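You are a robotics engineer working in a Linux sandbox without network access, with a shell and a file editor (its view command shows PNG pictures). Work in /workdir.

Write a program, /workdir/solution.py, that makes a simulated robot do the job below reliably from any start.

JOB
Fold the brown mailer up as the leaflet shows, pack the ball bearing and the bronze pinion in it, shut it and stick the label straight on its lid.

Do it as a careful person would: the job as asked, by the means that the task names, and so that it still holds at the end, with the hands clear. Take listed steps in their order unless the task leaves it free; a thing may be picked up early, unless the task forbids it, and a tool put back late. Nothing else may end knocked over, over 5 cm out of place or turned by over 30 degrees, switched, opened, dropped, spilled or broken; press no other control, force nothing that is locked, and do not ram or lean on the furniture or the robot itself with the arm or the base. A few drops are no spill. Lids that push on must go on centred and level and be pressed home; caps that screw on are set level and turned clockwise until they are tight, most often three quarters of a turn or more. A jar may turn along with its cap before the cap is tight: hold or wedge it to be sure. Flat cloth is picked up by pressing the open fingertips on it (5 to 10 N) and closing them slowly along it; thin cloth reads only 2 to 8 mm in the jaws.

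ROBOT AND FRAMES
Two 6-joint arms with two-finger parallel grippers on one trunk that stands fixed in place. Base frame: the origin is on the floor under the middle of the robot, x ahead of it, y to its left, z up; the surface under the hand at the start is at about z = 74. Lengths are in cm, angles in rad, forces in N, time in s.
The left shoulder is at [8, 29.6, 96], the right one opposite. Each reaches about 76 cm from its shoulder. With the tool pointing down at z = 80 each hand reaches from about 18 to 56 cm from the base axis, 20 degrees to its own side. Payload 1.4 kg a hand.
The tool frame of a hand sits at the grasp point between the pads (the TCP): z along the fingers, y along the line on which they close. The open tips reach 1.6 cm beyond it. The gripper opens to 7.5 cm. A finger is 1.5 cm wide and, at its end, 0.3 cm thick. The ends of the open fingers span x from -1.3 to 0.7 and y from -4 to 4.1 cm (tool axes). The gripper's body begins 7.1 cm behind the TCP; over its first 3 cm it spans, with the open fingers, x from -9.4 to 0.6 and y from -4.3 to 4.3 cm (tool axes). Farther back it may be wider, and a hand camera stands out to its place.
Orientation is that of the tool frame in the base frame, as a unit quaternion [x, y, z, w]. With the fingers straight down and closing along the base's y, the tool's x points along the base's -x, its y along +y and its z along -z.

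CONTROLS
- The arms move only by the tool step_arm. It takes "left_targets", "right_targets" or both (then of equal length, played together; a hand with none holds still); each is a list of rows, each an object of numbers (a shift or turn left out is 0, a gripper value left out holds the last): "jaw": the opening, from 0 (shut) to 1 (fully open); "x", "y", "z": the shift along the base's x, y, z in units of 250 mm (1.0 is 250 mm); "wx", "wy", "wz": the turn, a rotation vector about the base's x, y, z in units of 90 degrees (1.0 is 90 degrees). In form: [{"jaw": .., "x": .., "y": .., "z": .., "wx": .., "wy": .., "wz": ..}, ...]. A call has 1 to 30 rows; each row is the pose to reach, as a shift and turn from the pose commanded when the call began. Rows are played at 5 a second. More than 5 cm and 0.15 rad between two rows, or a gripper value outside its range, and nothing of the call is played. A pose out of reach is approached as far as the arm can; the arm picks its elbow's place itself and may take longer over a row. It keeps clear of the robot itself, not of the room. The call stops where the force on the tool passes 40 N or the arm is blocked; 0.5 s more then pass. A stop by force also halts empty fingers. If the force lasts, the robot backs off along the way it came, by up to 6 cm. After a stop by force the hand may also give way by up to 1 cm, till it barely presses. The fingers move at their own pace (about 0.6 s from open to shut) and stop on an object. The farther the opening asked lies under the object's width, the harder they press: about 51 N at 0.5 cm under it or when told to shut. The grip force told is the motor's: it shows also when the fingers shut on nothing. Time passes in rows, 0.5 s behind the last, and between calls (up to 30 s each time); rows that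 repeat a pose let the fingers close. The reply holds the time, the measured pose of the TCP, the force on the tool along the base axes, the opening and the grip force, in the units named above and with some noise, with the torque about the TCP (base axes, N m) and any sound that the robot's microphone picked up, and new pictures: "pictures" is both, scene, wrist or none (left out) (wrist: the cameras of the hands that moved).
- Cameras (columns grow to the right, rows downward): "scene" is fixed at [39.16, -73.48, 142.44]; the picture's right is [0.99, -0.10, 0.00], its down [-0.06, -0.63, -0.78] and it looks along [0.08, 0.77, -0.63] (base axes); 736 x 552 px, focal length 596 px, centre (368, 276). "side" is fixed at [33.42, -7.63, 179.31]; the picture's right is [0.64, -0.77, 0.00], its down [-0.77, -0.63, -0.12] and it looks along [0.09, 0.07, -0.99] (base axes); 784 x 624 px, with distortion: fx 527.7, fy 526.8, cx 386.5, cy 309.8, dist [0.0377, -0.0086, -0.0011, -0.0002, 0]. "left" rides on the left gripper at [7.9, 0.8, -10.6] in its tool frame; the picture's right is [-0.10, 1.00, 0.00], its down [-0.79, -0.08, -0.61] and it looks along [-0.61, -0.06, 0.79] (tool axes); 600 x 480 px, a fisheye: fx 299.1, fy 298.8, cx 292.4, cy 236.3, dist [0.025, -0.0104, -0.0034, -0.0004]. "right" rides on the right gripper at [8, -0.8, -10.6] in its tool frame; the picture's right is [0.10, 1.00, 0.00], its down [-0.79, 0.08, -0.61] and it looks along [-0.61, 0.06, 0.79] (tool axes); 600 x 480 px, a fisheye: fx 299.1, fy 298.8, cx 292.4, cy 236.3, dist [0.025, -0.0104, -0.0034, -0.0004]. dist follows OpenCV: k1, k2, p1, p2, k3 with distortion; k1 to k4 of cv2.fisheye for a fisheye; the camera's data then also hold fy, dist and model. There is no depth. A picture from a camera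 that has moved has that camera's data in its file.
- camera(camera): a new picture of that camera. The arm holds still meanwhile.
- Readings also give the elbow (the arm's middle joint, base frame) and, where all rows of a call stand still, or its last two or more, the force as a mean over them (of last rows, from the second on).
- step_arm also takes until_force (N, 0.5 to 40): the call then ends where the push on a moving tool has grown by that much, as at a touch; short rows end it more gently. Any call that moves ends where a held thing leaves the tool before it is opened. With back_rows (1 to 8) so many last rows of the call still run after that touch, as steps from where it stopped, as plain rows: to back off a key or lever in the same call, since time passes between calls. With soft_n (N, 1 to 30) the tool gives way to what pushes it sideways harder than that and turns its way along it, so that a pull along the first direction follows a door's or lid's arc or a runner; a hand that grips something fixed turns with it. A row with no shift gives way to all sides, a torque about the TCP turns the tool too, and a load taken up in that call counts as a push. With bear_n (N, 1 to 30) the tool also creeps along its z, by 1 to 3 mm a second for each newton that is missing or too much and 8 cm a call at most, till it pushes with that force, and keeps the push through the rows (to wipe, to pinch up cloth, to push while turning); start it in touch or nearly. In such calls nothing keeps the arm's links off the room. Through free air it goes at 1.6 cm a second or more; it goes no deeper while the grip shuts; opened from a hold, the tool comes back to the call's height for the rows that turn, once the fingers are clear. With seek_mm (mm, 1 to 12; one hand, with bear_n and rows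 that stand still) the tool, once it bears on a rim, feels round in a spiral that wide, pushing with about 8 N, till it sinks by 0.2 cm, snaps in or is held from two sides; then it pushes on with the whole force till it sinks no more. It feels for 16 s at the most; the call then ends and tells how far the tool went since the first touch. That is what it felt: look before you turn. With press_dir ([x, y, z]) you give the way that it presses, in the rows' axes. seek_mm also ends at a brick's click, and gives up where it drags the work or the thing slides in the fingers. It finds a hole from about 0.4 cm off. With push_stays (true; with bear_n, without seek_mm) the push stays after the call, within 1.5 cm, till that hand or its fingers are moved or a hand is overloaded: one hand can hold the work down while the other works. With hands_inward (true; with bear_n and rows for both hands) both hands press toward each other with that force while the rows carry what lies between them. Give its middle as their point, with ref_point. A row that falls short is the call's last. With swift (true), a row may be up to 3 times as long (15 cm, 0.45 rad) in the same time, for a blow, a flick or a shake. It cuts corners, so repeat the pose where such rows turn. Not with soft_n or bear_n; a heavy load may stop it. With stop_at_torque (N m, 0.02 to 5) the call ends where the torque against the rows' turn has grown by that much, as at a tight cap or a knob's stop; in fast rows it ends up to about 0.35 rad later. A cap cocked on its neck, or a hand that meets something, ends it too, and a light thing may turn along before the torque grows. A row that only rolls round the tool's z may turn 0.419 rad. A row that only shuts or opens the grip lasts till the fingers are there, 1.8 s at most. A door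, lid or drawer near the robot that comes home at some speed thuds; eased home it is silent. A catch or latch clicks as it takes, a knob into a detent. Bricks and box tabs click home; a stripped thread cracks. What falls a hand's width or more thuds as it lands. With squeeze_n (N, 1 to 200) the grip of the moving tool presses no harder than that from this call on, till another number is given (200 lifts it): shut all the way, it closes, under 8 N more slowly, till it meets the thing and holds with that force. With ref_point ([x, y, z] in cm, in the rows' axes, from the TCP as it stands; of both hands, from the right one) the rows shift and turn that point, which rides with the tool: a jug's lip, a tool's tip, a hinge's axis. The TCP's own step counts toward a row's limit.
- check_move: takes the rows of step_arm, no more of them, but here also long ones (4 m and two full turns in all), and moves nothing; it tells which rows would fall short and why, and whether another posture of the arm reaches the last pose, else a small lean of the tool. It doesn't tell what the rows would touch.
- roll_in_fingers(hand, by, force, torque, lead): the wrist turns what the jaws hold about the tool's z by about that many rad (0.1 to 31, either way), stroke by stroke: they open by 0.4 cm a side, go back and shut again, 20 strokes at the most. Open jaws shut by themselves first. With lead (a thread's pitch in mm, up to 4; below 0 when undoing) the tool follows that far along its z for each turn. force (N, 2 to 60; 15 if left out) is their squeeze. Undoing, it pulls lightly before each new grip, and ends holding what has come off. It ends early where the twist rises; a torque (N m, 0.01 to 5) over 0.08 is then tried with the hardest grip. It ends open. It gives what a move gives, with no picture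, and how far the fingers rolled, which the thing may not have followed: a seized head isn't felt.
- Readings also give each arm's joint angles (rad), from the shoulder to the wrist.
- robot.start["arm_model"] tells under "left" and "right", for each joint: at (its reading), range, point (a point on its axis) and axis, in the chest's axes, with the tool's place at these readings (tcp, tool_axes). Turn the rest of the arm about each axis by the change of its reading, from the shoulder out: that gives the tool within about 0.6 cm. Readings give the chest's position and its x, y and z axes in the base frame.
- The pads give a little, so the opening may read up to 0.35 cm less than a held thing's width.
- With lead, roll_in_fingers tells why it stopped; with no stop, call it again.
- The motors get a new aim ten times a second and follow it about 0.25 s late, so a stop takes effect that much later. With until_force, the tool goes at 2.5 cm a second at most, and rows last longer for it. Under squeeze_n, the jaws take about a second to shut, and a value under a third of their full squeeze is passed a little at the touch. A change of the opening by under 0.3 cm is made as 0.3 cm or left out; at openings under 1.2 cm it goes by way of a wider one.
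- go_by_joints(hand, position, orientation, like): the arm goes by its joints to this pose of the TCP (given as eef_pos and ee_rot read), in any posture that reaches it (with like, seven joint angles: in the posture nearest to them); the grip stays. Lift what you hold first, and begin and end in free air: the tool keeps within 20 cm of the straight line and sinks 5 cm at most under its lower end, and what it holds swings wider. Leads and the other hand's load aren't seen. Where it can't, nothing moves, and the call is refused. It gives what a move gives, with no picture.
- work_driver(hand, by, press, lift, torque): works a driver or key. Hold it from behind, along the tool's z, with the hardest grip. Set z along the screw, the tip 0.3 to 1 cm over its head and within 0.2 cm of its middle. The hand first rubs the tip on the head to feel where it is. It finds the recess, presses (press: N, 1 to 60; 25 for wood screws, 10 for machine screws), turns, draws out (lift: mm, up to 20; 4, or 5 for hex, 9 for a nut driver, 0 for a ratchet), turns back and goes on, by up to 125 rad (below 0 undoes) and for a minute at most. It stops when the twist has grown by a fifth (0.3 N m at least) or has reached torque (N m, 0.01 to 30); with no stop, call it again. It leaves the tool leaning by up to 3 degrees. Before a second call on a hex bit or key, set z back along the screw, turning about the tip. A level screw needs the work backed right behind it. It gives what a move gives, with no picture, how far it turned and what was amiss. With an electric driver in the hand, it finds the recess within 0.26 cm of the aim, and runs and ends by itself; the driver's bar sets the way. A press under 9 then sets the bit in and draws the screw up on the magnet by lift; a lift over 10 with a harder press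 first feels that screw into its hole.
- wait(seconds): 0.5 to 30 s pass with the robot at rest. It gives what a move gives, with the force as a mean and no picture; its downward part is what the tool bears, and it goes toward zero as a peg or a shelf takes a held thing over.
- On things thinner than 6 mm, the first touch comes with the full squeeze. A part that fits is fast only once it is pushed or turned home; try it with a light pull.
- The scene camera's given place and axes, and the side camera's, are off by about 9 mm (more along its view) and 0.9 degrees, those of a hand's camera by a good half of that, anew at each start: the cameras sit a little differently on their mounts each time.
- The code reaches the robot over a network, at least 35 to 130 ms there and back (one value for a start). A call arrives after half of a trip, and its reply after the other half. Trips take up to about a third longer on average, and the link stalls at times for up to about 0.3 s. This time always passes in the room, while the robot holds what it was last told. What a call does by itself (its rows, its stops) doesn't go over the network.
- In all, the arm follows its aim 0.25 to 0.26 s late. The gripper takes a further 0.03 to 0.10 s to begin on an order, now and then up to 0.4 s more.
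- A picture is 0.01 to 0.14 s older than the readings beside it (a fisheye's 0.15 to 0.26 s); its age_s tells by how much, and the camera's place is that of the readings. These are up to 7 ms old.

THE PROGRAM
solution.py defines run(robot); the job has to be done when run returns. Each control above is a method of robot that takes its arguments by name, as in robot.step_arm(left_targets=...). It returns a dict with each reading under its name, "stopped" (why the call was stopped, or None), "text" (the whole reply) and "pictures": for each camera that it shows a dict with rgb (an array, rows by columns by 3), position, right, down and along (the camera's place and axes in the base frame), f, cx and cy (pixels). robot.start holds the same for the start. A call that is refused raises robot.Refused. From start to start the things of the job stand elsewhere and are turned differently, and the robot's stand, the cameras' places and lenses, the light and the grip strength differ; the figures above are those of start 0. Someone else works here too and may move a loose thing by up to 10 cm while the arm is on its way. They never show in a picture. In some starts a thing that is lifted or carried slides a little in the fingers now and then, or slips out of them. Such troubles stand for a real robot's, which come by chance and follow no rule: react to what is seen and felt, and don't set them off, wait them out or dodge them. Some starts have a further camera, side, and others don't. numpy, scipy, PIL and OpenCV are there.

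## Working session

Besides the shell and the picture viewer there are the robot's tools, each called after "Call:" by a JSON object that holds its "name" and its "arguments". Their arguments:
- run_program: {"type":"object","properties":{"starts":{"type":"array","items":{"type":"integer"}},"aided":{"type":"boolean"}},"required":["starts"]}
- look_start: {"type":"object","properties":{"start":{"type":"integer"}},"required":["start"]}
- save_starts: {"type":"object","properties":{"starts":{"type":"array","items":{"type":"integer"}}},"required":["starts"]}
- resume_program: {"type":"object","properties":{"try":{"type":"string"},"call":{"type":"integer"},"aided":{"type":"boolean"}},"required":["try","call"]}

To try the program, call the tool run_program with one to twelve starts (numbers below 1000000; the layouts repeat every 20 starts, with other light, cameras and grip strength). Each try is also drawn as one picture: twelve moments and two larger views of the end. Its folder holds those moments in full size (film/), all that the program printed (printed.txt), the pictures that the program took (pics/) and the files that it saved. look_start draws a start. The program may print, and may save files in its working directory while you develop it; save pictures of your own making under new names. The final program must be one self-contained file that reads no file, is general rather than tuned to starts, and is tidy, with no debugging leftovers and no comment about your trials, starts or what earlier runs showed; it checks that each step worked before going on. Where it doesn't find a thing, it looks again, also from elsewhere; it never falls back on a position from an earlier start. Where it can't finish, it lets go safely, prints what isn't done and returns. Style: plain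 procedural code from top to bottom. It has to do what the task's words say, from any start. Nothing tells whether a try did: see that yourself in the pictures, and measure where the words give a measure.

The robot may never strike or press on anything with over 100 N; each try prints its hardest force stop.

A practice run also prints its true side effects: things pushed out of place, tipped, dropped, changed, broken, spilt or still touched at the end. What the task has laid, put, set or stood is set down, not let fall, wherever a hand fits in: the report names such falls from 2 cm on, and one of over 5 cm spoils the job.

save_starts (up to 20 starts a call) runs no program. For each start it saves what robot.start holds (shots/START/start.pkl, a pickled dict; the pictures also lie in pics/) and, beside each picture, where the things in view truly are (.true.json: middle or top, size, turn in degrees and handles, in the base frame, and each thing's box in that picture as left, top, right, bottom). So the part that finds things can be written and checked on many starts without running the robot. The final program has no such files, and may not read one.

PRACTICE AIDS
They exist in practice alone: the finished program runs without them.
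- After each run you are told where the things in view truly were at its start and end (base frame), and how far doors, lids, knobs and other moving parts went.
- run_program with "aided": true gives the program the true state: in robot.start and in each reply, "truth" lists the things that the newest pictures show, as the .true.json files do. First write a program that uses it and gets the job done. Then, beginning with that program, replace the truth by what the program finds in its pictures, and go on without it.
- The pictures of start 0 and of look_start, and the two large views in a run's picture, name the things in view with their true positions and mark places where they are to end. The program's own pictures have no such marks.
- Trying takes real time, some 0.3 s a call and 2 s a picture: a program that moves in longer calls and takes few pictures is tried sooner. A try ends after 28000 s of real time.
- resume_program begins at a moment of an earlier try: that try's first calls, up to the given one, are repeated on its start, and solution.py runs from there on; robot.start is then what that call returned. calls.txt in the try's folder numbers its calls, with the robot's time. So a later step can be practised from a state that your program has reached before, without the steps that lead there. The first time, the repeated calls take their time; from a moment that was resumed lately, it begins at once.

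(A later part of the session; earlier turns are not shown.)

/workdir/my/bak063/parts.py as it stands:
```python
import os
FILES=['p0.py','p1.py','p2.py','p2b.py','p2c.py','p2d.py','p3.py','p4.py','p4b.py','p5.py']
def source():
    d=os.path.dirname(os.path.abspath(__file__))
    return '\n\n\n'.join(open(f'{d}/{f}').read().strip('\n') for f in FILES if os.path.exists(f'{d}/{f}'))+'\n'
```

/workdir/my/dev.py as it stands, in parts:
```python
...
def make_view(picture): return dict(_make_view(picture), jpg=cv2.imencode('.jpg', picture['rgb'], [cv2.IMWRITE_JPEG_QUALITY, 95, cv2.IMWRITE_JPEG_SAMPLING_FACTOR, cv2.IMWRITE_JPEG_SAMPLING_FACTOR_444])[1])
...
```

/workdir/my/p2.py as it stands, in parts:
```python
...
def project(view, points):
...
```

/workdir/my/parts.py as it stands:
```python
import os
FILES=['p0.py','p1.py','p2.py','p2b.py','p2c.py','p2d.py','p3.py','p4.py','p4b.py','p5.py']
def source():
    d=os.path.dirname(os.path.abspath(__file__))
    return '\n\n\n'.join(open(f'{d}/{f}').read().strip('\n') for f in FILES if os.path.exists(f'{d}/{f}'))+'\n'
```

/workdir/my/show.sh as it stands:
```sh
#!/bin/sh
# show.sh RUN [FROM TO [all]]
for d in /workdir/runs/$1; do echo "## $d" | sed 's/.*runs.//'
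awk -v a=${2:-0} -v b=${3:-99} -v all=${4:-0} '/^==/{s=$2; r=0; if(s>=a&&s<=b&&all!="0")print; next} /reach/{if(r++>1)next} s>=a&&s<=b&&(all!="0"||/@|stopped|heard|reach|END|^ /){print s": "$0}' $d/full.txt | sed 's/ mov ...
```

Call:
{"name": "run_program", "arguments": {"starts": [0,6,9,10,12,17,18,41], "aided": true}}

```text
start 0: the program ran to its end; ended at 612 s after 411 calls; force stops 0; side effects: none; picture: runs/076_start0/film.png
truly, at the start (base frame, cm): brown mailer middle [42.1, 3.9, 74.1], turned -119.0 degrees; ball bearing middle [45.0, 33.3, 76.0], turned -90.0 degrees; brown mailer inside top [42.4, 3.7, 74.3], turned -119.0 degrees; bronze pinion middle [55.0, 33.3, 76.0], turned -90.0 degrees; label middle [47.6, -33.5, 81.5], turned -54.0 degrees; brown mailer right wall top middle [34.5, -9.9, 74.1], turned to 0.0 degrees (shut 90.0, open 0.0); brown mailer right outer wall middle [36.1, -7.0, 74.1], turned to -0.0 degrees (shut 90.0, open 0.0); brown mailer right inner wall middle [32.8, -12.8, 74.1], turned to 0.0 degrees (shut 90.0, open 0.0); brown mailer right front ear middle [28.7, -2.0, 74.1], turned to -0.0 degrees (shut 90.0, open 0.0); brown mailer right back ear middle [44.2, -10.5, 74.1], turned to 0.0 degrees (shut 90.0, open 0.0); brown mailer left front ear middle [40.0, 18.3, 74.1], turned to -0.0 degrees (shut 90.0, open 0.0); brown mailer front wall middle [34.3, 8.2, 74.1], turned to 0.0 degrees (shut 90.0, open 0.0); brown mailer back wall middle [49.9, -0.4, 74.1], turned to -0.0 degrees (shut 90.0, open 0.0); brown mailer right lid wing middle [52.7, -13.9, 74.1], turned to 0.0 degrees (shut 90.0, open 0.0); brown mailer left outer wall middle [48.1, 14.8, 74.1], turned to -0.0 degrees (shut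 90.0, open 0.0); brown mailer left wall top middle [49.7, 17.7, 74.1], turned to 0.0 degrees (shut 90.0, open 0.0)
truly, at the end (base frame, cm): brown mailer middle [43.2, 1.6, 74.1], turned -74.0 degrees; ball bearing middle [44.5, 4.9, 75.1], turned -81.0 degrees; brown mailer inside top [43.5, 1.7, 74.3], turned -74.0 degrees; bronze pinion middle [41.2, -0.2, 75.1], turned -80.0 degrees; label middle [43.5, -0.6, 80.2], turned -75.0 degrees; brown mailer right wall top middle [45.6, -7.1, 80.3], turned to 89.6 degrees (shut 90.0, open 0.0); brown mailer right front ear middle [42.4, -8.0, 77.1], turned to 89.5 degrees (shut 90.0, open 0.0); brown mailer right outer wall middle [45.7, -7.4, 77.2], turned to 89.5 degrees (shut 90.0, open 0.0); brown mailer right lid wing middle [45.4, -6.2, 77.8], turned to 91.4 degrees (shut 90.0, open 0.0); brown mailer right inner wall middle [45.5, -6.7, 77.3], turned to 89.7 degrees (shut 90.0, open 0.0); label feeder middle [51.2, -30.9, 77.7], turned -54.0 degrees; brown mailer right back ear middle [48.7, -6.2, 77.0], turned to 89.5 degrees (shut 90.0, open 0.0); brown mailer lid middle [43.2, 1.6, 80.0], turned to 91.1 degrees (shut 90.0, open 0.0); brown mailer front wall middle [37.4, 0.0, 77.2], turned to 89.2 degrees (shut 90.0, open 0.0); brown mailer tuck flap middle [37.7, 0.1, 77.1], turned to 88.5 degrees (shut 90.0, open 0.0); parts board middle [50.0, 33.3, 74.6], turned -90.0 degrees
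truly, parts that move: brown mailer right wall top turns from 90 (shut) to 0 (open) degrees: 0 at the start, -0.3 to 98.2 on the way, 89.6 at the end; brown mailer right outer wall turns from 90 (shut) to 0 (open) degrees: -0 at the start, -0.6 to 90.4 on the way, 89.5 at the end; brown mailer right inner wall turns from 90 (shut) to 0 (open) degrees: 0 at the start, 0 to 107.4 on the way, 89.7 at the end; brown mailer right front ear turns from 90 (shut) to 0 (open) degrees: -0 at the start, -78.2 to 163.3 on the way, 89.5 at the end; brown mailer right back ear turns from 90 (shut) to 0 (open) degrees: 0 at the start, -29.7 to 168.9 on the way, 89.5 at the end; brown mailer left front ear turns from 90 (shut) to 0 (open) degrees: -0 at the start, -78.2 to 164.6 on the way, 89.5 at the end; brown mailer front wall turns from 90 (shut) to 0 (open) degrees: 0 at the start, 0 to 161.3 on the way, 89.2 at the end; brown mailer back wall turns from 90 (shut) to 0 (open) degrees: -0 at the start, -0 to 150 on the way, 91.2 at the end

start 6: the program ran to its end; ended at 645 s after 449 calls; force stops 0; side effects: none; picture: runs/076_start6/film.png
truly, at the start (base frame, cm): brown mailer middle [45.4, 4.3, 74.1], turned -113.0 degrees; ball bearing middle [46.0, 34.4, 76.0], turned -86.0 degrees; brown mailer inside top [45.8, 4.2, 74.3], turned -113.0 degrees; bronze pinion middle [55.9, 35.1, 76.0], turned -86.0 degrees; label middle [48.5, -27.5, 81.5], turned -68.0 degrees; brown mailer right front ear middle [32.7, -2.9, 74.1], turned to -0.0 degrees (shut 90.0, open 0.0); brown mailer right wall top middle [39.2, -10.2, 74.1], turned to 0.0 degrees (shut 90.0, open 0.0); brown mailer right inner wall middle [37.9, -13.2, 74.1], turned to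 0.0 degrees (shut 90.0, open 0.0); brown mailer right outer wall middle [40.5, -7.1, 74.1], turned to -0.0 degrees (shut 90.0, open 0.0); brown mailer right back ear middle [48.9, -9.8, 74.1], turned to 0.0 degrees (shut 90.0, open 0.0); brown mailer front wall middle [37.2, 7.9, 74.1], turned to 0.0 degrees (shut 90.0, open 0.0); brown mailer back wall middle [53.7, 0.8, 74.1], turned to -0.0 degrees (shut 90.0, open 0.0); label feeder middle [52.7, -25.8, 77.7], turned -68.0 degrees; brown mailer right lid wing middle [57.7, -12.3, 74.1], turned to 0.0 degrees (shut 90.0, open 0.0); brown mailer left front ear middle [41.9, 18.5, 74.1], turned to -0.0 degrees (shut 90.0, open 0.0); brown mailer lid middle [61.7, -2.7, 74.1], turned to -0.0 degrees (shut 90.0, open 0.0)
truly, at the end (base frame, cm): brown mailer middle [43.0, 1.2, 74.1], turned -75.0 degrees; brown mailer inside top [43.4, 1.3, 74.3], turned -75.0 degrees; label middle [43.1, -1.2, 80.2], turned -76.0 degrees; brown mailer right wall top middle [45.3, -7.5, 80.3], turned to 89.6 degrees (shut 90.0, open 0.0); brown mailer right front ear middle [42.1, -8.3, 77.1], turned to 89.5 degrees (shut 90.0, open 0.0); label feeder middle [52.7, -25.8, 77.7], turned -68.0 degrees; brown mailer right outer wall middle [45.4, -7.8, 77.2], turned to 89.5 degrees (shut 90.0, open 0.0); brown mailer right lid wing middle [45.1, -6.6, 77.8], turned to 91.7 degrees (shut 90.0, open 0.0); brown mailer right inner wall middle [45.2, -7.1, 77.3], turned to 89.7 degrees (shut 90.0, open 0.0); brown mailer lid middle [43.0, 1.2, 80.0], turned to 91.1 degrees (shut 90.0, open 0.0); brown mailer front wall middle [37.2, -0.3, 77.2], turned to 89.2 degrees (shut 90.0, open 0.0); brown mailer tuck flap middle [37.5, -0.2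, 77.1], turned to 88.5 degrees (shut 90.0, open 0.0); brown mailer left wall top middle [40.7, 10.0, 80.2], turned to 92.7 degrees (shut 90.0, open 0.0); parts board middle [51.0, 34.7, 74.6], turned -86.0 degrees; brown mailer left outer wall middle [40.6, 10.3, 77.2], turned to 89.6 degrees (shut 90.0, open 0.0); brown mailer back wall middle [48.6, 2.7, 77.2], turned to 91.2 degrees (shut 90.0, open 0.0)
truly, parts that move: brown mailer right front ear turns from 90 (shut) to 0 (open) degrees: -0 at the start, -77.6 to 163.7 on the way, 89.5 at the end; brown mailer right wall top turns from 90 (shut) to 0 (open) degrees: 0 at the start, -0.2 to 99.3 on the way, 89.6 at the end; brown mailer right inner wall turns from 90 (shut) to 0 (open) degrees: 0 at the start, 0 to 106.6 on the way, 89.7 at the end; brown mailer right outer wall turns from 90 (shut) to 0 (open) degrees: -0 at the start, -0.2 to 90.4 on the way, 89.5 at the end; brown mailer right back ear turns from 90 (shut) to 0 (open) degrees: 0 at the start, -31 to 166.7 on the way, 89.5 at the end; brown mailer front wall turns from 90 (shut) to 0 (open) degrees: 0 at the start, 0 to 161.1 on the way, 89.2 at the end; brown mailer back wall turns from 90 (shut) to 0 (open) degrees: -0 at the start, -0 to 150.4 on the way, 91.2 at the end; brown mailer right lid wing turns from 90 (shut) to 0 (open) degrees: 0 at the start, 0 to 172 on the way, 91.7 at the end

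start 9: the program ran to its end; ended at 645 s after 411 calls; force stops 0; side effects: none; picture: runs/076_start9/film.png
truly, at the start (base frame, cm): brown mailer middle [44.9, 4.4, 74.1], turned -109.0 degrees; ball bearing middle [45.2, 34.8, 76.0], turned -74.0 degrees; brown mailer inside top [45.3, 4.3, 74.3], turned -109.0 degrees; bronze pinion middle [54.8, 37.6, 76.0], turned -74.0 degrees; label middle [49.3, -34.4, 81.5], turned -78.0 degrees; brown mailer right front ear middle [32.8, -3.7, 74.1], turned to -0.0 degrees (shut 90.0, open 0.0); brown mailer right inner wall middle [38.6, -13.7, 74.1], turned to 0.0 degrees (shut 90.0, open 0.0); brown mailer right wall top middle [39.7, -10.5, 74.1], turned to 0.0 degrees (shut 90.0, open 0.0); brown mailer right outer wall middle [40.9, -7.3, 74.1], turned to -0.0 degrees (shut 90.0, open 0.0); brown mailer front wall middle [36.5, 7.3, 74.1], turned to 0.0 degrees (shut 90.0, open 0.0); brown mailer right back ear middle [49.4, -9.5, 74.1], turned to 0.0 degrees (shut 90.0, open 0.0); parts board middle [50.0, 36.2, 74.6], turned -74.0 degrees; brown mailer back wall middle [53.4, 1.5, 74.1], turned to -0.0 degrees (shut 90.0, open 0.0); brown mailer left front ear middle [40.4, 18.3, 74.1], turned to -0.0 degrees (shut 90.0, open 0.0); brown mailer right lid wing middle [58.3, -11.3, 74.1], turned to 0.0 degrees (shut 90.0, open 0.0); brown mailer left outer wall middle [49.0, 16.1, 74.1], turned to -0.0 degrees (shut 90.0, open 0.0)
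truly, at the end (base frame, cm): brown mailer middle [43.0, 0.9, 74.1], turned -76.0 degrees; ball bearing middle [44.1, 4.1, 75.1], turned -69.0 degrees; brown mailer inside top [43.4, 1.0, 74.3], turned -76.0 degrees; bronze pinion middle [41.0, -1.0, 75.1], turned -70.0 degrees; label middle [43.0, -1.2, 80.2], turned -76.0 degrees; brown mailer right wall top middle [45.2, -7.8, 80.3], turned to 89.7 degrees (shut 90.0, open 0.0); brown mailer right front ear middle [42.0, -8.6, 77.1], turned to 89.5 degrees (shut 90.0, open 0.0); brown mailer right outer wall middle [45.3, -8.1, 77.2], turned to 89.5 degrees (shut 90.0, open 0.0); brown mailer right lid wing middle [45.0, -6.9, 77.8], turned to 92.2 degrees (shut 90.0, open 0.0); brown mailer right inner wall middle [45.1, -7.4, 77.3], turned to 89.7 degrees (shut 90.0, open 0.0); brown mailer right back ear middle [48.4, -7.0, 77.0], turned to 89.5 degrees (shut 90.0, open 0.0); label feeder middle [53.7, -33.5, 77.7], turned -78.0 degrees; brown mailer lid middle [43.0, 0.9, 80.0], turned to 91.1 degrees (shut 90.0, open 0.0); brown mailer front wall middle [37.3, -0.5, 77.2], turned to 89.2 degrees (shut 90.0, open 0.0); brown mailer tuck flap middle [37.5, -0.5, 77.1], turned to 88.5 degrees (shut 90.0, open 0.0); brown mailer left wall top middle [40.8, 9.7, 80.2], turned to 93.5 degrees (shut 90.0, open 0.0)
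truly, parts that move: brown mailer right front ear turns from 90 (shut) to 0 (open) degrees: -0 at the start, -77.5 to 162 on the way, 89.5 at the end; brown mailer right inner wall turns from 90 (shut) to 0 (open) degrees: 0 at the start, 0 to 108.6 on the way, 89.7 at the end; brown mailer right wall top turns from 90 (shut) to 0 (open) degrees: 0 at the start, -0.2 to 99.1 on the way, 89.7 at the end; brown mailer right outer wall turns from 90 (shut) to 0 (open) degrees: -0 at the start, -0.3 to 90.4 on the way, 89.5 at the end; brown mailer front wall turns from 90 (shut) to 0 (open) degrees: 0 at the start, 0 to 161.1 on the way, 89.2 at the end; brown mailer right back ear turns from 90 (shut) to 0 (open) degrees: 0 at the start, -33.3 to 166.1 on the way, 89.5 at the end; brown mailer back wall turns from 90 (shut) to 0 (open) degrees: -0 at the start, -0 to 151 on the way, 91.2 at the end; brown mailer left front ear turns from 90 (shut) to 0 (open) degrees: -0 at the start, -77.5 to 163.2 on the way, 89.5 at the end

start 10: the program ran to its end; ended at 643 s after 441 calls; force stops 0; side effects: none; picture: runs/076_start10/film.png
truly, at the start (base frame, cm): brown mailer middle [45.2, 6.2, 74.1], turned -105.0 degrees; ball bearing middle [45.4, 36.2, 76.0], turned -98.0 degrees; brown mailer inside top [45.6, 6.1, 74.3], turned -105.0 degrees; bronze pinion middle [55.3, 34.9, 76.0], turned -98.0 degrees; label middle [47.4, -30.3, 81.5], turned -60.0 degrees; brown mailer right front ear middle [33.7, -2.7, 74.1], turned to -0.0 degrees (shut 90.0, open 0.0); brown mailer left front ear middle [39.6, 19.7, 74.1], turned to -0.0 degrees (shut 90.0, open 0.0); brown mailer right wall top middle [41.1, -9.0, 74.1], turned to 0.0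 degrees (shut 90.0, open 0.0); brown mailer right outer wall middle [42.0, -5.8, 74.1], turned to -0.0 degrees (shut 90.0, open 0.0); brown mailer right inner wall middle [40.3, -12.2, 74.1], turned to 0.0 degrees (shut 90.0, open 0.0); brown mailer front wall middle [36.5, 8.5, 74.1], turned to 0.0 degrees (shut 90.0, open 0.0); brown mailer left outer wall middle [48.4, 18.2, 74.1], turned to -0.0 degrees (shut 90.0, open 0.0); brown mailer left wall top middle [49.2, 21.5, 74.1], turned to 0.0 degrees (shut 90.0, open 0.0); brown mailer left inner wall middle [50.1, 24.7, 74.1], turned to 0.0 degrees (shut 90.0, open 0.0); brown mailer right back ear middle [50.7, -7.3, 74.1], turned to 0.0 degrees (shut 90.0, open 0.0); parts board middle [50.3, 35.6, 74.6], turned -98.0 degrees
truly, at the end (base frame, cm): brown mailer middle [42.1, 0.5, 74.1], turned -77.0 degrees; brown mailer inside top [42.5, 0.6, 74.3], turned -77.0 degrees; label middle [42.1, -1.8, 80.2], turned -78.0 degrees; brown mailer right wall top middle [44.1, -8.3, 80.3], turned to 90.0 degrees (shut 90.0, open 0.0); brown mailer right front ear middle [40.9, -9.1, 77.1], turned to 89.5 degrees (shut 90.0, open 0.0); brown mailer right outer wall middle [44.2, -8.6, 77.2], turned to 89.5 degrees (shut 90.0, open 0.0); label feeder middle [51.4, -28.0, 77.7], turned -60.0 degrees; brown mailer right lid wing middle [44.0, -7.4, 77.8], turned to 92.1 degrees (shut 90.0, open 0.0); brown mailer right inner wall middle [44.1, -7.9, 77.3], turned to 89.4 degrees (shut 90.0, open 0.0); brown mailer lid middle [42.1, 0.5, 80.0], turned to 91.1 degrees (shut 90.0, open 0.0); brown mailer front wall middle [36.3, -0.9, 77.2], turned to 89.2 degrees (shut 90.0, open 0.0); brown mailer tuck flap middle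 [36.6, -0.8, 77.1], turned to 88.5 degrees (shut 90.0, open 0.0); brown mailer left wall top middle [40.1, 9.3, 80.2], turned to 93.5 degrees (shut 90.0, open 0.0); parts board middle [50.3, 35.5, 74.6], turned -98.0 degrees; brown mailer left outer wall middle [40.0, 9.6, 77.2], turned to 89.6 degrees (shut 90.0, open 0.0); brown mailer back wall middle [47.8, 1.8, 77.2], turned to 91.2 degrees (shut 90.0, open 0.0)
truly, parts that move: brown mailer right front ear turns from 90 (shut) to 0 (open) degrees: -0 at the start, -76.3 to 164.8 on the way, 89.5 at the end; brown mailer left front ear turns from 90 (shut) to 0 (open) degrees: -0 at the start, -76.3 to 163.4 on the way, 89.5 at the end; brown mailer right wall top turns from 90 (shut) to 0 (open) degrees: 0 at the start, -0.3 to 98.2 on the way, 90 at the end; brown mailer right outer wall turns from 90 (shut) to 0 (open) degrees: -0 at the start, -0.2 to 90.4 on the way, 89.5 at the end; brown mailer right inner wall turns from 90 (shut) to 0 (open) degrees: 0 at the start, 0 to 106.4 on the way, 89.4 at the end; brown mailer front wall turns from 90 (shut) to 0 (open) degrees: 0 at the start, 0 to 160.8 on the way, 89.2 at the end; brown mailer left outer wall turns from 90 (shut) to 0 (open) degrees: -0 at the start, -0 to 90.4 on the way, 89.6 at the end; brown mailer left wall top turns from 90 (shut) to 0 (open) degrees: 0 at the start, 0 to 95.7 on the way, 93.5 at the end

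start 12: the program ran to its end; ended at 610 s after 400 calls; force stops 0; side effects: none; picture: runs/076_start12/film.png
truly, at the start (base frame, cm): brown mailer middle [44.1, 4.8, 74.1], turned -115.0 degrees; ball bearing middle [46.0, 33.1, 76.0], turned -92.0 degrees; brown mailer inside top [44.5, 4.7, 74.3], turned -115.0 degrees; bronze pinion middle [56.0, 32.7, 76.0], turned -92.0 degrees; label middle [46.0, -28.9, 81.5], turned -110.0 degrees; brown mailer left front ear middle [41.1, 19.1, 74.1], turned to -0.0 degrees (shut 90.0, open 0.0); brown mailer right front ear middle [31.2, -1.9, 74.1], turned to -0.0 degrees (shut 90.0, open 0.0); brown mailer front wall middle [36.0, 8.6, 74.1], turned to 0.0 degrees (shut 90.0, open 0.0); brown mailer right inner wall middle [36.0, -12.5, 74.1], turned to 0.0 degrees (shut 90.0, open 0.0); brown mailer right wall top middle [37.4, -9.5, 74.1], turned to 0.0 degrees (shut 90.0, open 0.0); brown mailer right outer wall middle [38.8, -6.4, 74.1], turned to -0.0 degrees (shut 90.0, open 0.0); brown mailer left outer wall middle [49.4, 16.1, 74.1], turned to -0.0 degrees (shut 90.0, open 0.0); brown mailer left wall top middle [50.8, 19.1, 74.1], turned to 0.0 degrees (shut 90.0, open 0.0); brown mailer left inner wall middle [52.2, 22.1, 74.1], turned to 0.0 degrees (shut 90.0, open 0.0); parts board middle [51.0, 32.9, 74.6], turned -92.0 degrees; brown mailer right back ear middle [47.2, -9.4, 74.1], turned to 0.0 degrees (shut 90.0, open 0.0)
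truly, at the end (base frame, cm): brown mailer middle [43.2, 3.4, 74.1], turned -91.0 degrees; ball bearing middle [45.1, 6.0, 75.1], turned -99.0 degrees; brown mailer inside top [43.6, 3.4, 74.3], turned -91.0 degrees; bronze pinion middle [41.1, 1.9, 75.1], turned -97.0 degrees; label middle [42.8, 1.2, 80.2], turned -91.0 degrees; brown mailer right wall top middle [43.1, -5.6, 80.3], turned to 89.6 degrees (shut 90.0, open 0.0); brown mailer right front ear middle [39.7, -5.6, 77.1], turned to 89.5 degrees (shut 90.0, open 0.0); brown mailer right outer wall middle [43.1, -5.9, 77.2], turned to 89.5 degrees (shut 90.0, open 0.0); brown mailer right lid wing middle [43.1, -4.7, 77.8], turned to 92.4 degrees (shut 90.0, open 0.0); brown mailer right inner wall middle [43.1, -5.2, 77.3], turned to 89.7 degrees (shut 90.0, open 0.0); brown mailer right back ear middle [46.3, -5.6, 77.0], turned to 89.5 degrees (shut 90.0, open 0.0); brown mailer left wall top middle [43.3, 12.4, 80.2], turned to 93.7 degrees (shut 90.0, open 0.0); brown mailer lid middle [43.2, 3.4, 80.0], turned to 91.1 degrees (shut 90.0, open 0.0); label feeder middle [50.3, -30.4, 77.7], turned -110.0 degrees; brown mailer front wall middle [37.2, 3.5, 77.2], turned to 89.2 degrees (shut 90.0, open 0.0); brown mailer tuck flap middle [37.5, 3.5, 77.1], turned to 88.5 degrees (shut 90.0, open 0.0)
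truly, parts that move: brown mailer left front ear turns from 90 (shut) to 0 (open) degrees: -0 at the start, -76.8 to 163.1 on the way, 89.5 at the end; brown mailer right front ear turns from 90 (shut) to 0 (open) degrees: -0 at the start, -76.8 to 164.8 on the way, 89.5 at the end; brown mailer front wall turns from 90 (shut) to 0 (open) degrees: 0 at the start, 0 to 160.9 on the way, 89.2 at the end; brown mailer right inner wall turns from 90 (shut) to 0 (open) degrees: 0 at the start, 0 to 107.4 on the way, 89.7 at the end; brown mailer right wall top turns from 90 (shut) to 0 (open) degrees: 0 at the start, -0.2 to 98.3 on the way, 89.6 at the end; brown mailer right outer wall turns from 90 (shut) to 0 (open) degrees: -0 at the start, -0.2 to 90 on the way, 89.5 at the end; brown mailer left outer wall turns from 90 (shut) to 0 (open) degrees: -0 at the start, -0 to 90.3 on the way, 89.6 at the end; brown mailer left wall top turns from 90 (shut) to 0 (open) degrees: 0 at the start, -0.1 to 94.9 on the way, 93.7 at the end

start 17: the program ran to its end; ended at 680 s after 422 calls; force stops 0; side effects: none; picture: runs/076_start17/film.png
truly, at the start (base frame, cm): brown mailer middle [43.4, 2.4, 74.1], turned -102.0 degrees; ball bearing middle [45.8, 34.9, 76.0], turned -87.0 degrees; brown mailer inside top [43.8, 2.3, 74.3], turned -102.0 degrees; bronze pinion middle [55.8, 35.4, 76.0], turned -87.0 degrees; label middle [48.4, -31.7, 81.5], turned -84.0 degrees; brown mailer right front ear middle [32.3, -7.1, 74.1], turned to -0.0 degrees (shut 90.0, open 0.0); brown mailer right wall top middle [40.1, -13.1, 74.1], turned to 0.0 degrees (shut 90.0, open 0.0); brown mailer right outer wall middle [40.8, -9.8, 74.1], turned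 to -0.0 degrees (shut 90.0, open 0.0); brown mailer right inner wall middle [39.4, -16.3, 74.1], turned to 0.0 degrees (shut 90.0, open 0.0); brown mailer left front ear middle [37.2, 15.6, 74.1], turned to -0.0 degrees (shut 90.0, open 0.0); brown mailer front wall middle [34.7, 4.2, 74.1], turned to 0.0 degrees (shut 90.0, open 0.0); brown mailer right back ear middle [49.6, -10.8, 74.1], turned to 0.0 degrees (shut 90.0, open 0.0); brown mailer left outer wall middle [46.0, 14.5, 74.1], turned to -0.0 degrees (shut 90.0, open 0.0); brown mailer left wall top middle [46.7, 17.8, 74.1], turned to 0.0 degrees (shut 90.0, open 0.0); brown mailer left inner wall middle [47.4, 21.1, 74.1], turned to 0.0 degrees (shut 90.0, open 0.0); brown mailer back wall middle [52.1, 0.5, 74.1], turned to -0.0 degrees (shut 90.0, open 0.0)
truly, at the end (base frame, cm): brown mailer middle [43.9, 1.6, 74.1], turned -77.0 degrees; ball bearing middle [44.6, 4.5, 75.1], turned -81.0 degrees; brown mailer inside top [44.3, 1.7, 74.3], turned -77.0 degrees; bronze pinion middle [41.6, -0.1, 75.1], turned -84.0 degrees; label middle [44.3, -0.9, 80.2], turned -76.0 degrees; brown mailer right wall top middle [46.0, -7.2, 80.3], turned to 89.6 degrees (shut 90.0, open 0.0); brown mailer right front ear middle [42.8, -7.9, 77.1], turned to 89.5 degrees (shut 90.0, open 0.0); brown mailer right outer wall middle [46.1, -7.5, 77.2], turned to 89.5 degrees (shut 90.0, open 0.0); brown mailer right inner wall middle [45.9, -6.8, 77.3], turned to 89.7 degrees (shut 90.0, open 0.0); brown mailer right lid wing middle [45.8, -6.2, 77.8], turned to 95.7 degrees (shut 90.0, open 0.0); brown mailer right back ear middle [49.1, -6.5, 77.0], turned to 89.5 degrees (shut 90.0, open 0.0); label feeder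 middle [52.9, -31.2, 77.7], turned -84.0 degrees; brown mailer lid middle [44.0, 1.6, 80.0], turned to 91.1 degrees (shut 90.0, open 0.0); brown mailer front wall middle [38.1, 0.2, 77.2], turned to 89.2 degrees (shut 90.0, open 0.0); brown mailer tuck flap middle [38.4, 0.3, 77.1], turned to 88.5 degrees (shut 90.0, open 0.0); brown mailer left wall top middle [41.9, 10.4, 80.2], turned to 91.6 degrees (shut 90.0, open 0.0)
truly, parts that move: brown mailer right front ear turns from 90 (shut) to 0 (open) degrees: -0 at the start, -76.3 to 163.4 on the way, 89.5 at the end; brown mailer right wall top turns from 90 (shut) to 0 (open) degrees: 0 at the start, -0.2 to 99.2 on the way, 89.6 at the end; brown mailer right outer wall turns from 90 (shut) to 0 (open) degrees: -0 at the start, -0.2 to 90.4 on the way, 89.5 at the end; brown mailer right inner wall turns from 90 (shut) to 0 (open) degrees: 0 at the start, 0 to 106.8 on the way, 89.7 at the end; brown mailer left front ear turns from 90 (shut) to 0 (open) degrees: -0 at the start, -76.3 to 164.4 on the way, 89.5 at the end; brown mailer front wall turns from 90 (shut) to 0 (open) degrees: 0 at the start, 0 to 160.7 on the way, 89.2 at the end; brown mailer right back ear turns from 90 (shut) to 0 (open) degrees: 0 at the start, -27.6 to 167.1 on the way, 89.5 at the end; brown mailer left outer wall turns from 90 (shut) to 0 (open) degrees: -0 at the start, -0 to 90.4 on the way, 89.6 at the end
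Could not fold the wings: the jaws did not get both wings flat on the lid.

start 18: the program ran to its end; ended at 506 s after 329 calls; force stops 0; side effects: none; picture: runs/076_start18/film.png
truly, at the start (base frame, cm): brown mailer middle [43.3, 1.1, 74.1], turned -100.0 degrees; ball bearing middle [45.6, 35.0, 76.0], turned -89.0 degrees; brown mailer inside top [43.7, 1.0, 74.3], turned -100.0 degrees; bronze pinion middle [55.6, 35.1, 76.0], turned -89.0 degrees; label middle [45.2, -34.4, 81.5], turned -72.0 degrees; brown mailer left front ear middle [36.6, 14.1, 74.1], turned to -0.0 degrees (shut 90.0, open 0.0); brown mailer left wall top middle [46.0, 16.7, 74.1], turned to 0.0 degrees (shut 90.0, open 0.0); brown mailer left inner wall middle [46.5, 20.0, 74.1], turned to 0.0 degrees (shut 90.0, open 0.0); brown mailer left outer wall middle [45.4, 13.3, 74.1], turned to -0.0 degrees (shut 90.0, open 0.0); brown mailer right front ear middle [32.6, -8.8, 74.1], turned to -0.0 degrees (shut 90.0, open 0.0); brown mailer front wall middle [34.5, 2.6, 74.1], turned to 0.0 degrees (shut 90.0, open 0.0); brown mailer right outer wall middle [41.2, -11.1, 74.1], turned to -0.0 degrees (shut 90.0, open 0.0); brown mailer right wall top middle [40.6, -14.4, 74.1], turned to 0.0 degrees (shut 90.0, open 0.0); brown mailer left back ear middle [53.9, 11.1, 74.1], turned to 0.0 degrees (shut 90.0, open 0.0); brown mailer right inner wall middle [40.0, -17.7, 74.1], turned to 0.0 degrees (shut 90.0, open 0.0); parts board middle [50.6, 35.0, 74.6], turned -89.0 degrees
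truly, at the end (base frame, cm): brown mailer middle [36.4, 2.0, 74.1], turned -75.0 degrees; ball bearing middle [45.6, 35.0, 76.0], turned -89.0 degrees; brown mailer inside top [36.8, 2.1, 74.3], turned -75.0 degrees; bronze pinion middle [55.6, 35.1, 76.0], turned -89.0 degrees; label middle [45.2, -34.4, 81.5], turned -72.0 degrees; brown mailer left lid wing middle [40.9, 14.1, 86.0], turned to -1.4 degrees (shut 90.0, open 0.0); brown mailer left inner wall middle [31.6, 19.4, 77.6], turned to -0.1 degrees (shut 90.0, open 0.0); label feeder middle [49.5, -33.0, 77.7], turned -72.0 degrees; brown mailer left wall top middle [32.2, 17.1, 75.3], turned to 35.3 degrees (shut 90.0, open 0.0); brown mailer right inner wall middle [41.5, -16.4, 74.3], turned to 1.2 degrees (shut 90.0, open 0.0); brown mailer right lid wing middle [46.4, -6.1, 86.0], turned to 0.8 degrees (shut 90.0, open 0.0); brown mailer left back ear middle [37.4, 12.4, 77.4], turned to 74.0 degrees (shut 90.0, open 0.0); brown mailer right front ear middle [35.5, -8.9, 77.2], turned to 61.1 degrees (shut 90.0, open 0.0); brown mailer right wall top middle [40.6, -13.2, 74.2], turned to 1.2 degrees (shut 90.0, open 0.0); brown mailer left outer wall middle [33.1, 14.0, 74.6], turned to 8.4 degrees (shut 90.0, open 0.0); parts board middle [50.6, 35.0, 74.6], turned -89.0 degrees
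truly, parts that move: brown mailer left front ear turns from 90 (shut) to 0 (open) degrees: -0 at the start, -78.5 to 172 on the way, 91.7 at the end; brown mailer left wall top turns from 90 (shut) to 0 (open) degrees: 0 at the start, -0.1 to 72.4 on the way, 35.3 at the end; brown mailer left inner wall turns from 90 (shut) to 0 (open) degrees: 0 at the start, -0.7 to 9.8 on the way, -0.1 at the end; brown mailer left outer wall turns from 90 (shut) to 0 (open) degrees: -0 at the start, -0 to 34.1 on the way, 8.4 at the end; brown mailer right front ear turns from 90 (shut) to 0 (open) degrees: -0 at the start, -78.5 to 87.1 on the way, 61.1 at the end; brown mailer front wall turns from 90 (shut) to 0 (open) degrees: 0 at the start, 0 to 161.3 on the way, 86.5 at the end; brown mailer right outer wall turns from 90 (shut) to 0 (open) degrees: -0 at the start, -0.2 to 4.2 on the way, 0.3 at the end; brown mailer right wall top turns from 90 (shut) to 0 (open) degrees: 0 at the start, -0.2 to 1.7 on the way, 1.2 at the end
Could not raise the left wall: the left outer wall did not stay folded.
Could not raise the left wall: the left outer wall did not stay folded.
Could not raise the left wall: the left outer wall did not stay folded.
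Could not raise the left wall: the left outer wall did not stay folded.
Not done: raise the left wall, fold the left wall, raise the right wall, fold the right wall, pack the ball bearing, pack the bronze pinion, crease the wings, fold the wings, fold the tuck flap, shut the lid, peel the label, stick the label on

start 41: the program ran to its end; ended at 619 s after 393 calls; force stops 0; side effects: none; picture: runs/076_start41/film.png
truly, at the start (base frame, cm): brown mailer middle [42.1, 0.8, 74.1], turned -86.0 degrees; ball bearing middle [44.6, 33.2, 76.0], turned -86.0 degrees; brown mailer inside top [42.5, 0.8, 74.3], turned -86.0 degrees; bronze pinion middle [54.6, 33.9, 76.0], turned -86.0 degrees; label middle [44.1, -33.3, 81.5], turned -90.0 degrees; brown mailer left inner wall middle [40.8, 19.8, 74.1], turned to 0.0 degrees (shut 90.0, open 0.0); brown mailer left wall top middle [41.1, 16.5, 74.1], turned to 0.0 degrees (shut 90.0, open 0.0); brown mailer left front ear middle [32.5, 11.8, 74.1], turned to -0.0 degrees (shut 90.0, open 0.0); brown mailer right front ear middle [34.1, -11.4, 74.1], turned to -0.0 degrees (shut 90.0, open 0.0); brown mailer left outer wall middle [41.3, 13.1, 74.1], turned to -0.0 degrees (shut 90.0, open 0.0); brown mailer front wall middle [33.2, 0.2, 74.1], turned to 0.0 degrees (shut 90.0, open 0.0); brown mailer right outer wall middle [42.9, -11.6, 74.1], turned to -0.0 degrees (shut 90.0, open 0.0); parts board middle [49.6, 33.5, 74.6], turned -86.0 degrees; brown mailer left back ear middle [50.1, 12.9, 74.1], turned to 0.0 degrees (shut 90.0, open 0.0); brown mailer right wall top middle [43.1, -15.0, 74.1], turned to 0.0 degrees (shut 90.0, open 0.0); brown mailer right inner wall middle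 [43.4, -18.3, 74.1], turned to 0.0 degrees (shut 90.0, open 0.0)
truly, at the end (base frame, cm): brown mailer middle [42.8, 3.0, 74.1], turned -93.0 degrees; brown mailer inside top [43.2, 3.0, 74.3], turned -93.0 degrees; bronze pinion middle [40.6, 1.7, 75.1], turned -94.0 degrees; label middle [42.2, 0.9, 80.2], turned -93.0 degrees; brown mailer right wall top middle [42.4, -6.0, 80.3], turned to 90.1 degrees (shut 90.0, open 0.0); brown mailer right front ear middle [39.0, -5.8, 77.1], turned to 89.5 degrees (shut 90.0, open 0.0); brown mailer right outer wall middle [42.3, -6.3, 77.2], turned to 89.5 degrees (shut 90.0, open 0.0); brown mailer right lid wing middle [42.4, -5.1, 77.8], turned to 91.9 degrees (shut 90.0, open 0.0); brown mailer right inner wall middle [42.4, -5.6, 77.2], turned to 89.3 degrees (shut 90.0, open 0.0); brown mailer lid middle [42.8, 3.0, 80.0], turned to 91.1 degrees (shut 90.0, open 0.0); brown mailer left wall top middle [43.2, 12.1, 80.2], turned to 92.9 degrees (shut 90.0, open 0.0); brown mailer front wall middle [36.9, 3.3, 77.2], turned to 89.2 degrees (shut 90.0, open 0.0); brown mailer tuck flap middle [37.2, 3.3, 77.1], turned to 88.5 degrees (shut 90.0, open 0.0); parts board middle [49.6, 33.6, 74.6], turned -85.0 degrees; brown mailer left front ear middle [39.9, 12.2, 77.1], turned to 89.5 degrees (shut 90.0, open 0.0); label feeder middle [48.6, -33.3, 77.7], turned -90.0 degrees
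truly, parts that move: brown mailer left inner wall turns from 90 (shut) to 0 (open) degrees: 0 at the start, 0 to 108.1 on the way, 86.4 at the end; brown mailer left wall top turns from 90 (shut) to 0 (open) degrees: 0 at the start, 0 to 97.3 on the way, 92.9 at the end; brown mailer left front ear turns from 90 (shut) to 0 (open) degrees: -0 at the start, -76.2 to 162.1 on the way, 89.5 at the end; brown mailer right front ear turns from 90 (shut) to 0 (open) degrees: -0 at the start, -76.2 to 164.2 on the way, 89.5 at the end; brown mailer left outer wall turns from 90 (shut) to 0 (open) degrees: -0 at the start, -0 to 90.4 on the way, 89.6 at the end; brown mailer front wall turns from 90 (shut) to 0 (open) degrees: 0 at the start, 0 to 160.7 on the way, 89.2 at the end; brown mailer right outer wall turns from 90 (shut) to 0 (open) degrees: -0 at the start, -0.2 to 90.2 on the way, 89.5 at the end; brown mailer left back ear turns from 90 (shut) to 0 (open) degrees: 0 at the start, -29.9 to 169.6 on the way, 89.5 at the end
```

```bash
cd /workdir/my; sh show.sh 076_start18 4 6 | head -16 | cut -c1-170; grep calib ../runs/076_start18/full.txt | sed 's/  */ /g'; sh show.sh 076_start18 4 5 all | grep -v "@\|gains" | cut -c1-120; sh show.sh 076_start17 13 13 all | cut -c1-150
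```

```text
076_start18
4: @170 box [37.7 4.1 -0.9] n580 ERR [-0. -0.2 0.2] [37.7 4.3 -1.2] t0 lfe=92 lbe=66 BA=79 | 
4: gains lbe[-59 -27 -1 2] lfe[-64 -33 -7 -1]
5: @189 box [38. 4.6 0.3] n560 ERR [ 0.1 -0.1 -0.5] [37.9 4.8 0.8] t0 rfe=62 FR=86 rbe=91 BA=65 | 
5: gains rbe[-68 -44 -12 -5] rfe[-53 -26 -5 1]
6: @206 box [38.4 5. 1.5] n461 ERR [-0. -0.1 -0.4] [38.4 5.1 1.8] t0 BA=86 | BA:87/86
6: @216 box [36.7 2.1 11. ] n282 ERR [ 0.1 -0.6 0.1] [36.6 2.7 10.8] t2 lwt=9 low=6 lbe=69 rbe=101 | BA:87/86 low:89/6
6: gains low[364 435 202 22]
6: FAILED RuntimeError('the left outer wall did not stay folded')
6: @224 box [36.9 2.9 12.2] n543 ERR [-0. -0.2 0.4] [36.9 3.2 11.8] t0 lwt=30 | BA:84/84 low:22/6
6: @241 box [36.8 2.9 12.2] n367 ERR [ 0. -0.3 -0.6] [36.8 3.2 12.8] t1 rbe=90 | BA:86/85 low:21/6
6: @251 box [37.5 3.9 -0.9] n267 ERR [-0. -0.4 0.3] [37.5 4.3 -1.2] t2 | BA:85/84 FR:81/86 low:88/7
6: gains low[321 211 71 7]
6: FAILED RuntimeError('the left outer wall did not stay folded')
6: @259 box [37.7 4.5 0.9] n545 ERR [-0.1 -0.2 0. ] [37.8 4.7 0.8] t0 BA=83 | BA:83/83 low:25/7
6: @276 box [37.7 4.6 1.6] n386 ERR [-0. -0.3 -0.2] [37.7 4.9 1.8] t0 BA=86 | BA:86/86 low:24/6
calibrated True [42.6 1.9 -9.2] gauge [-0.7 0.8 0.8] ['scene', 'side'] [-0.5 0.6 -0.5 3. 0.7 -4.5 -0. -0.2 -0.3 0.2 -0.4 0. 0. 0.1 -0. -0.1 -0.3 0. ] [ 0.2 0.1 -0.2 1.1 -1.1 1.9 0. 0.2 -0.1 -0.5 0. 0. -0. 0.1 0.6 0.1 0.7 -0. ]
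076_start18
4: 152 <l 0.2 1.2 2.4> r F[0 0 0] w4.5 g0
4: 153 <l 0.2 1.2 2.6> r F[-1 0 1] w0.23 g58
4: 154 <l 0.2 1.2 1.8> r F[-2 2 12] w0.23 g58
4: 155 <r 0.4 8.7 3.7> l F[1 0 2] w0.0 g44
4: 156 <r 0.4 8.7 3.2> l F[ 2 0 -2] w0.0 g45
4: 157 <r 0.4 8.7 2.5> l F[-2 2 2] w0.0 g45
4: 158 <r 0.4 8.7 3.1> l F[ 0 0 -2] w0.0 g45
4: 159 <r 0.4 8.7 2.3> l F[-1 1 1] w0.0 g44
4: 160 <r 0.4 8.8 2.7> l F[-1 1 1] w4.36 g1
4: 161 <r 0.4 8.8 3.6> l F[ 0 0 -2] w1.46 g0
4: 162 <r 0.4 8.7 2.2> l F[ 3 -1 -1] w4.34 g0
4: 163 <r 0.4 8.7 2.4> l F[ 0 -1 -2] w4.34 g0
4: 164 <l 0.1 0.9 0.9> r F[-2 -2 3] w0.23 g58
4: 165 <l 0.2 0.9 0.6> r F[0 0 0] w3.73 g0
4: 166 <l 0.1 0.9 0.5> r F[ 0 1 -2] w3.73 g0
5: 171 <r 0.0 1.7 1.7> l F[0 0 2] w4.34 g0
5: 172 <r 0.0 1.7 1.5> l F[-1 0 2] w0.22 g58
5: 173 <r 0.0 1.7 1.1> l F[-1 0 13] w0.22 g58
5: 174 <l 0.9 5.8 0.7> r F[ 0 -1 1] w0.0 g44
5: 175 <l 1.0 5.8 0.4> r F[ 2 -1 -1] w0.0 g44
5: 176 <l 1.0 5.8 0.6> r F[-3 -5 3] w0.0 g44
5: 177 <l 1.0 5.8 0.4> r F[ 0 -1 -2] w0.0 g44
5: 178 <l 0.9 5.8 0.7> r F[1 0 2] w0.0 g44
5: 179 <l 1.3 5.6 1.3> r F[ -2 -17 12] w4.34 g0
5: 180 <l 1.1 5.6 0.7> r F[ 0 -12 10] w1.46 g1
5: 181 <l 1.0 5.6 0.7> r F[ 2 2 -1] w4.27 g0
5: 182 <l 1.0 5.6 0.7> r F[-1 0 -2] w4.55 g0
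5: 183 <r -0.0 1.5 2.2> l F[0 1 2] w0.22 g58
5: 184 <r 0.0 1.5 1.3> l F[0 1 1] w3.73 g0
5: 185 <r 0.0 1.5 1.7> l F[-1 -1 -2] w3.73 g0
076_start17
== 13 fold the wings @ 337
13: 338 l F[ 1 3 -1] w4.58 g1 r F[ 2 -2 0] w4.58 g0
13: 339 l F[-3 1 0] w2.66 g0 r F[-3 -3 -1] w2.69 g1
13: 340 l F[-3 4 2] w0.66 g56 r F[-4 -6 1] w0.35 g56
13: 341 l F[-1 0 0] w4.3 g0 r F[ 0 1 -2] w4.3 g0
13: 342 l F[2 0 0] w0.0 g40 r F[1 0 0] w0.0 g43
13: FAILED RuntimeError('the jaws did not get both wings flat on the lid')
13: 343 <r 0.5 0.5 1.6> l F[2 0 0] w1.08 g0
13: 344 <r 0.5 0.5 1.0> l F[-1 0 -2] w7.46 g0
13: 345 <l -0.0 0.2 1.3> r F[2 1 1] w1.08 g0
13: 346 <l 0.1 0.2 2.1> r F[-4 1 -2] w7.46 g0
13: @349 box [41.3 4.4 0. ] n462 ERR [-0. 0. -0.1] [41.3 4.4 0.2] t0 lw=92 rw=94 | lw:41/92 rw:40/94
== 13 fold the wings @ 349
13: 350 l F[4 2 0] w4.62 g0 r F[ 2 -1 0] w4.58 g0
13: 351 l F[-4 0 -1] w2.73 g1 r F[-3 -2 0] w2.73 g1
13: 352 l F[-4 2 2] w0.56 g56 r F[-3 -3 1] w0.59 g56
13: 353 l F[-3 -1 0] w4.3 g0 r F[3 1 0] w4.34 g0
13: 354 l F[3 1 0] w0.0 g43 r F[3 1 0] w0.0 g43
13: @357 box [41.6 4.3 0.6] n463 ERR [0.1 0.1 0.5] [41.5 4.2 0.2] t0 lw=97 rw=97 | 
```

```bash
cd /workdir/my; ls -la ../runs/07[46]_*/log.pkl | awk '{print $5,$9}' | head -20; cat > t42.py <<'E'
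import sys,pickle,glob,numpy as np,cv2
from parts import source
exec(source())
np.set_printoptions(precision=1,suppress=True,linewidth=200)
SHORT = {'front wall': 'front', 'back wall': 'back', 'tuck flap': 'tuck', 'left lid wing': 'left wing', 'right lid wing': 'right wing'}
def load(v):
    w=make_view(dict(v,rgb=cv2.imdecode(v['jpg'],1),position=v['p'],right=v['R'][:,0],down=v['R'][:,1],along=v['R'][:,2])); w['name']=v['name']; return w
def tf(e): return {SHORT.get(n[13:], n[13:]): t['now'] for n, t in e['truth'].items() if 'now' in t}
def entries(pat):
    for f in sorted(glob.glob(f'/workdir/runs/{pat}/log.pkl')):
        for e in pickle.load(open(f,'rb')):
            if e['kind']=='box': yield f.split('/')[-2],e
if __name__=='__main__':
    run,st,j=sys.argv[1],int(sys.argv[2]),int(sys.argv[3])
    e=[e for _,e in entries(run) if e['stage']==st][j]; ims=[]
    for v in e['views']:
        w=load(v); im=cv2.imdecode(v['jpg'],1)[...,::-1].copy(); c=project(w,np.r_[e['box'][:2],77.][None])[0].astype(int)
        if v['name'] in('scene','side'): im=cv2.resize(im[max(0,c[1]-120):c[1]+120,c[0]-150:c[0]+150],(600,480),interpolation=cv2.INTER_CUBIC)
        else: im=im[::-1,::-1]
        ims.append(im)
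    ims+=[ims[0]*0]*(4-len(ims)); cv2.imwrite('a.png',np.vstack([np.hstack(ims[:2]),np.hstack(ims[2:])]))
E
python3 t42.py 076_start18 5 0
```

```text
4302851 ../runs/074_start0/log.pkl
9775518 ../runs/074_start14/log.pkl
9573674 ../runs/074_start15/log.pkl
10335741 ../runs/074_start19/log.pkl
15025963 ../runs/074_start23/log.pkl
16734904 ../runs/074_start8/log.pkl
10367944 ../runs/076_start0/log.pkl
16985722 ../runs/076_start10/log.pkl
10495249 ../runs/076_start12/log.pkl
10142403 ../runs/076_start17/log.pkl
10191496 ../runs/076_start18/log.pkl
9997267 ../runs/076_start41/log.pkl
15638049 ../runs/076_start6/log.pkl
12079715 ../runs/076_start9/log.pkl
```

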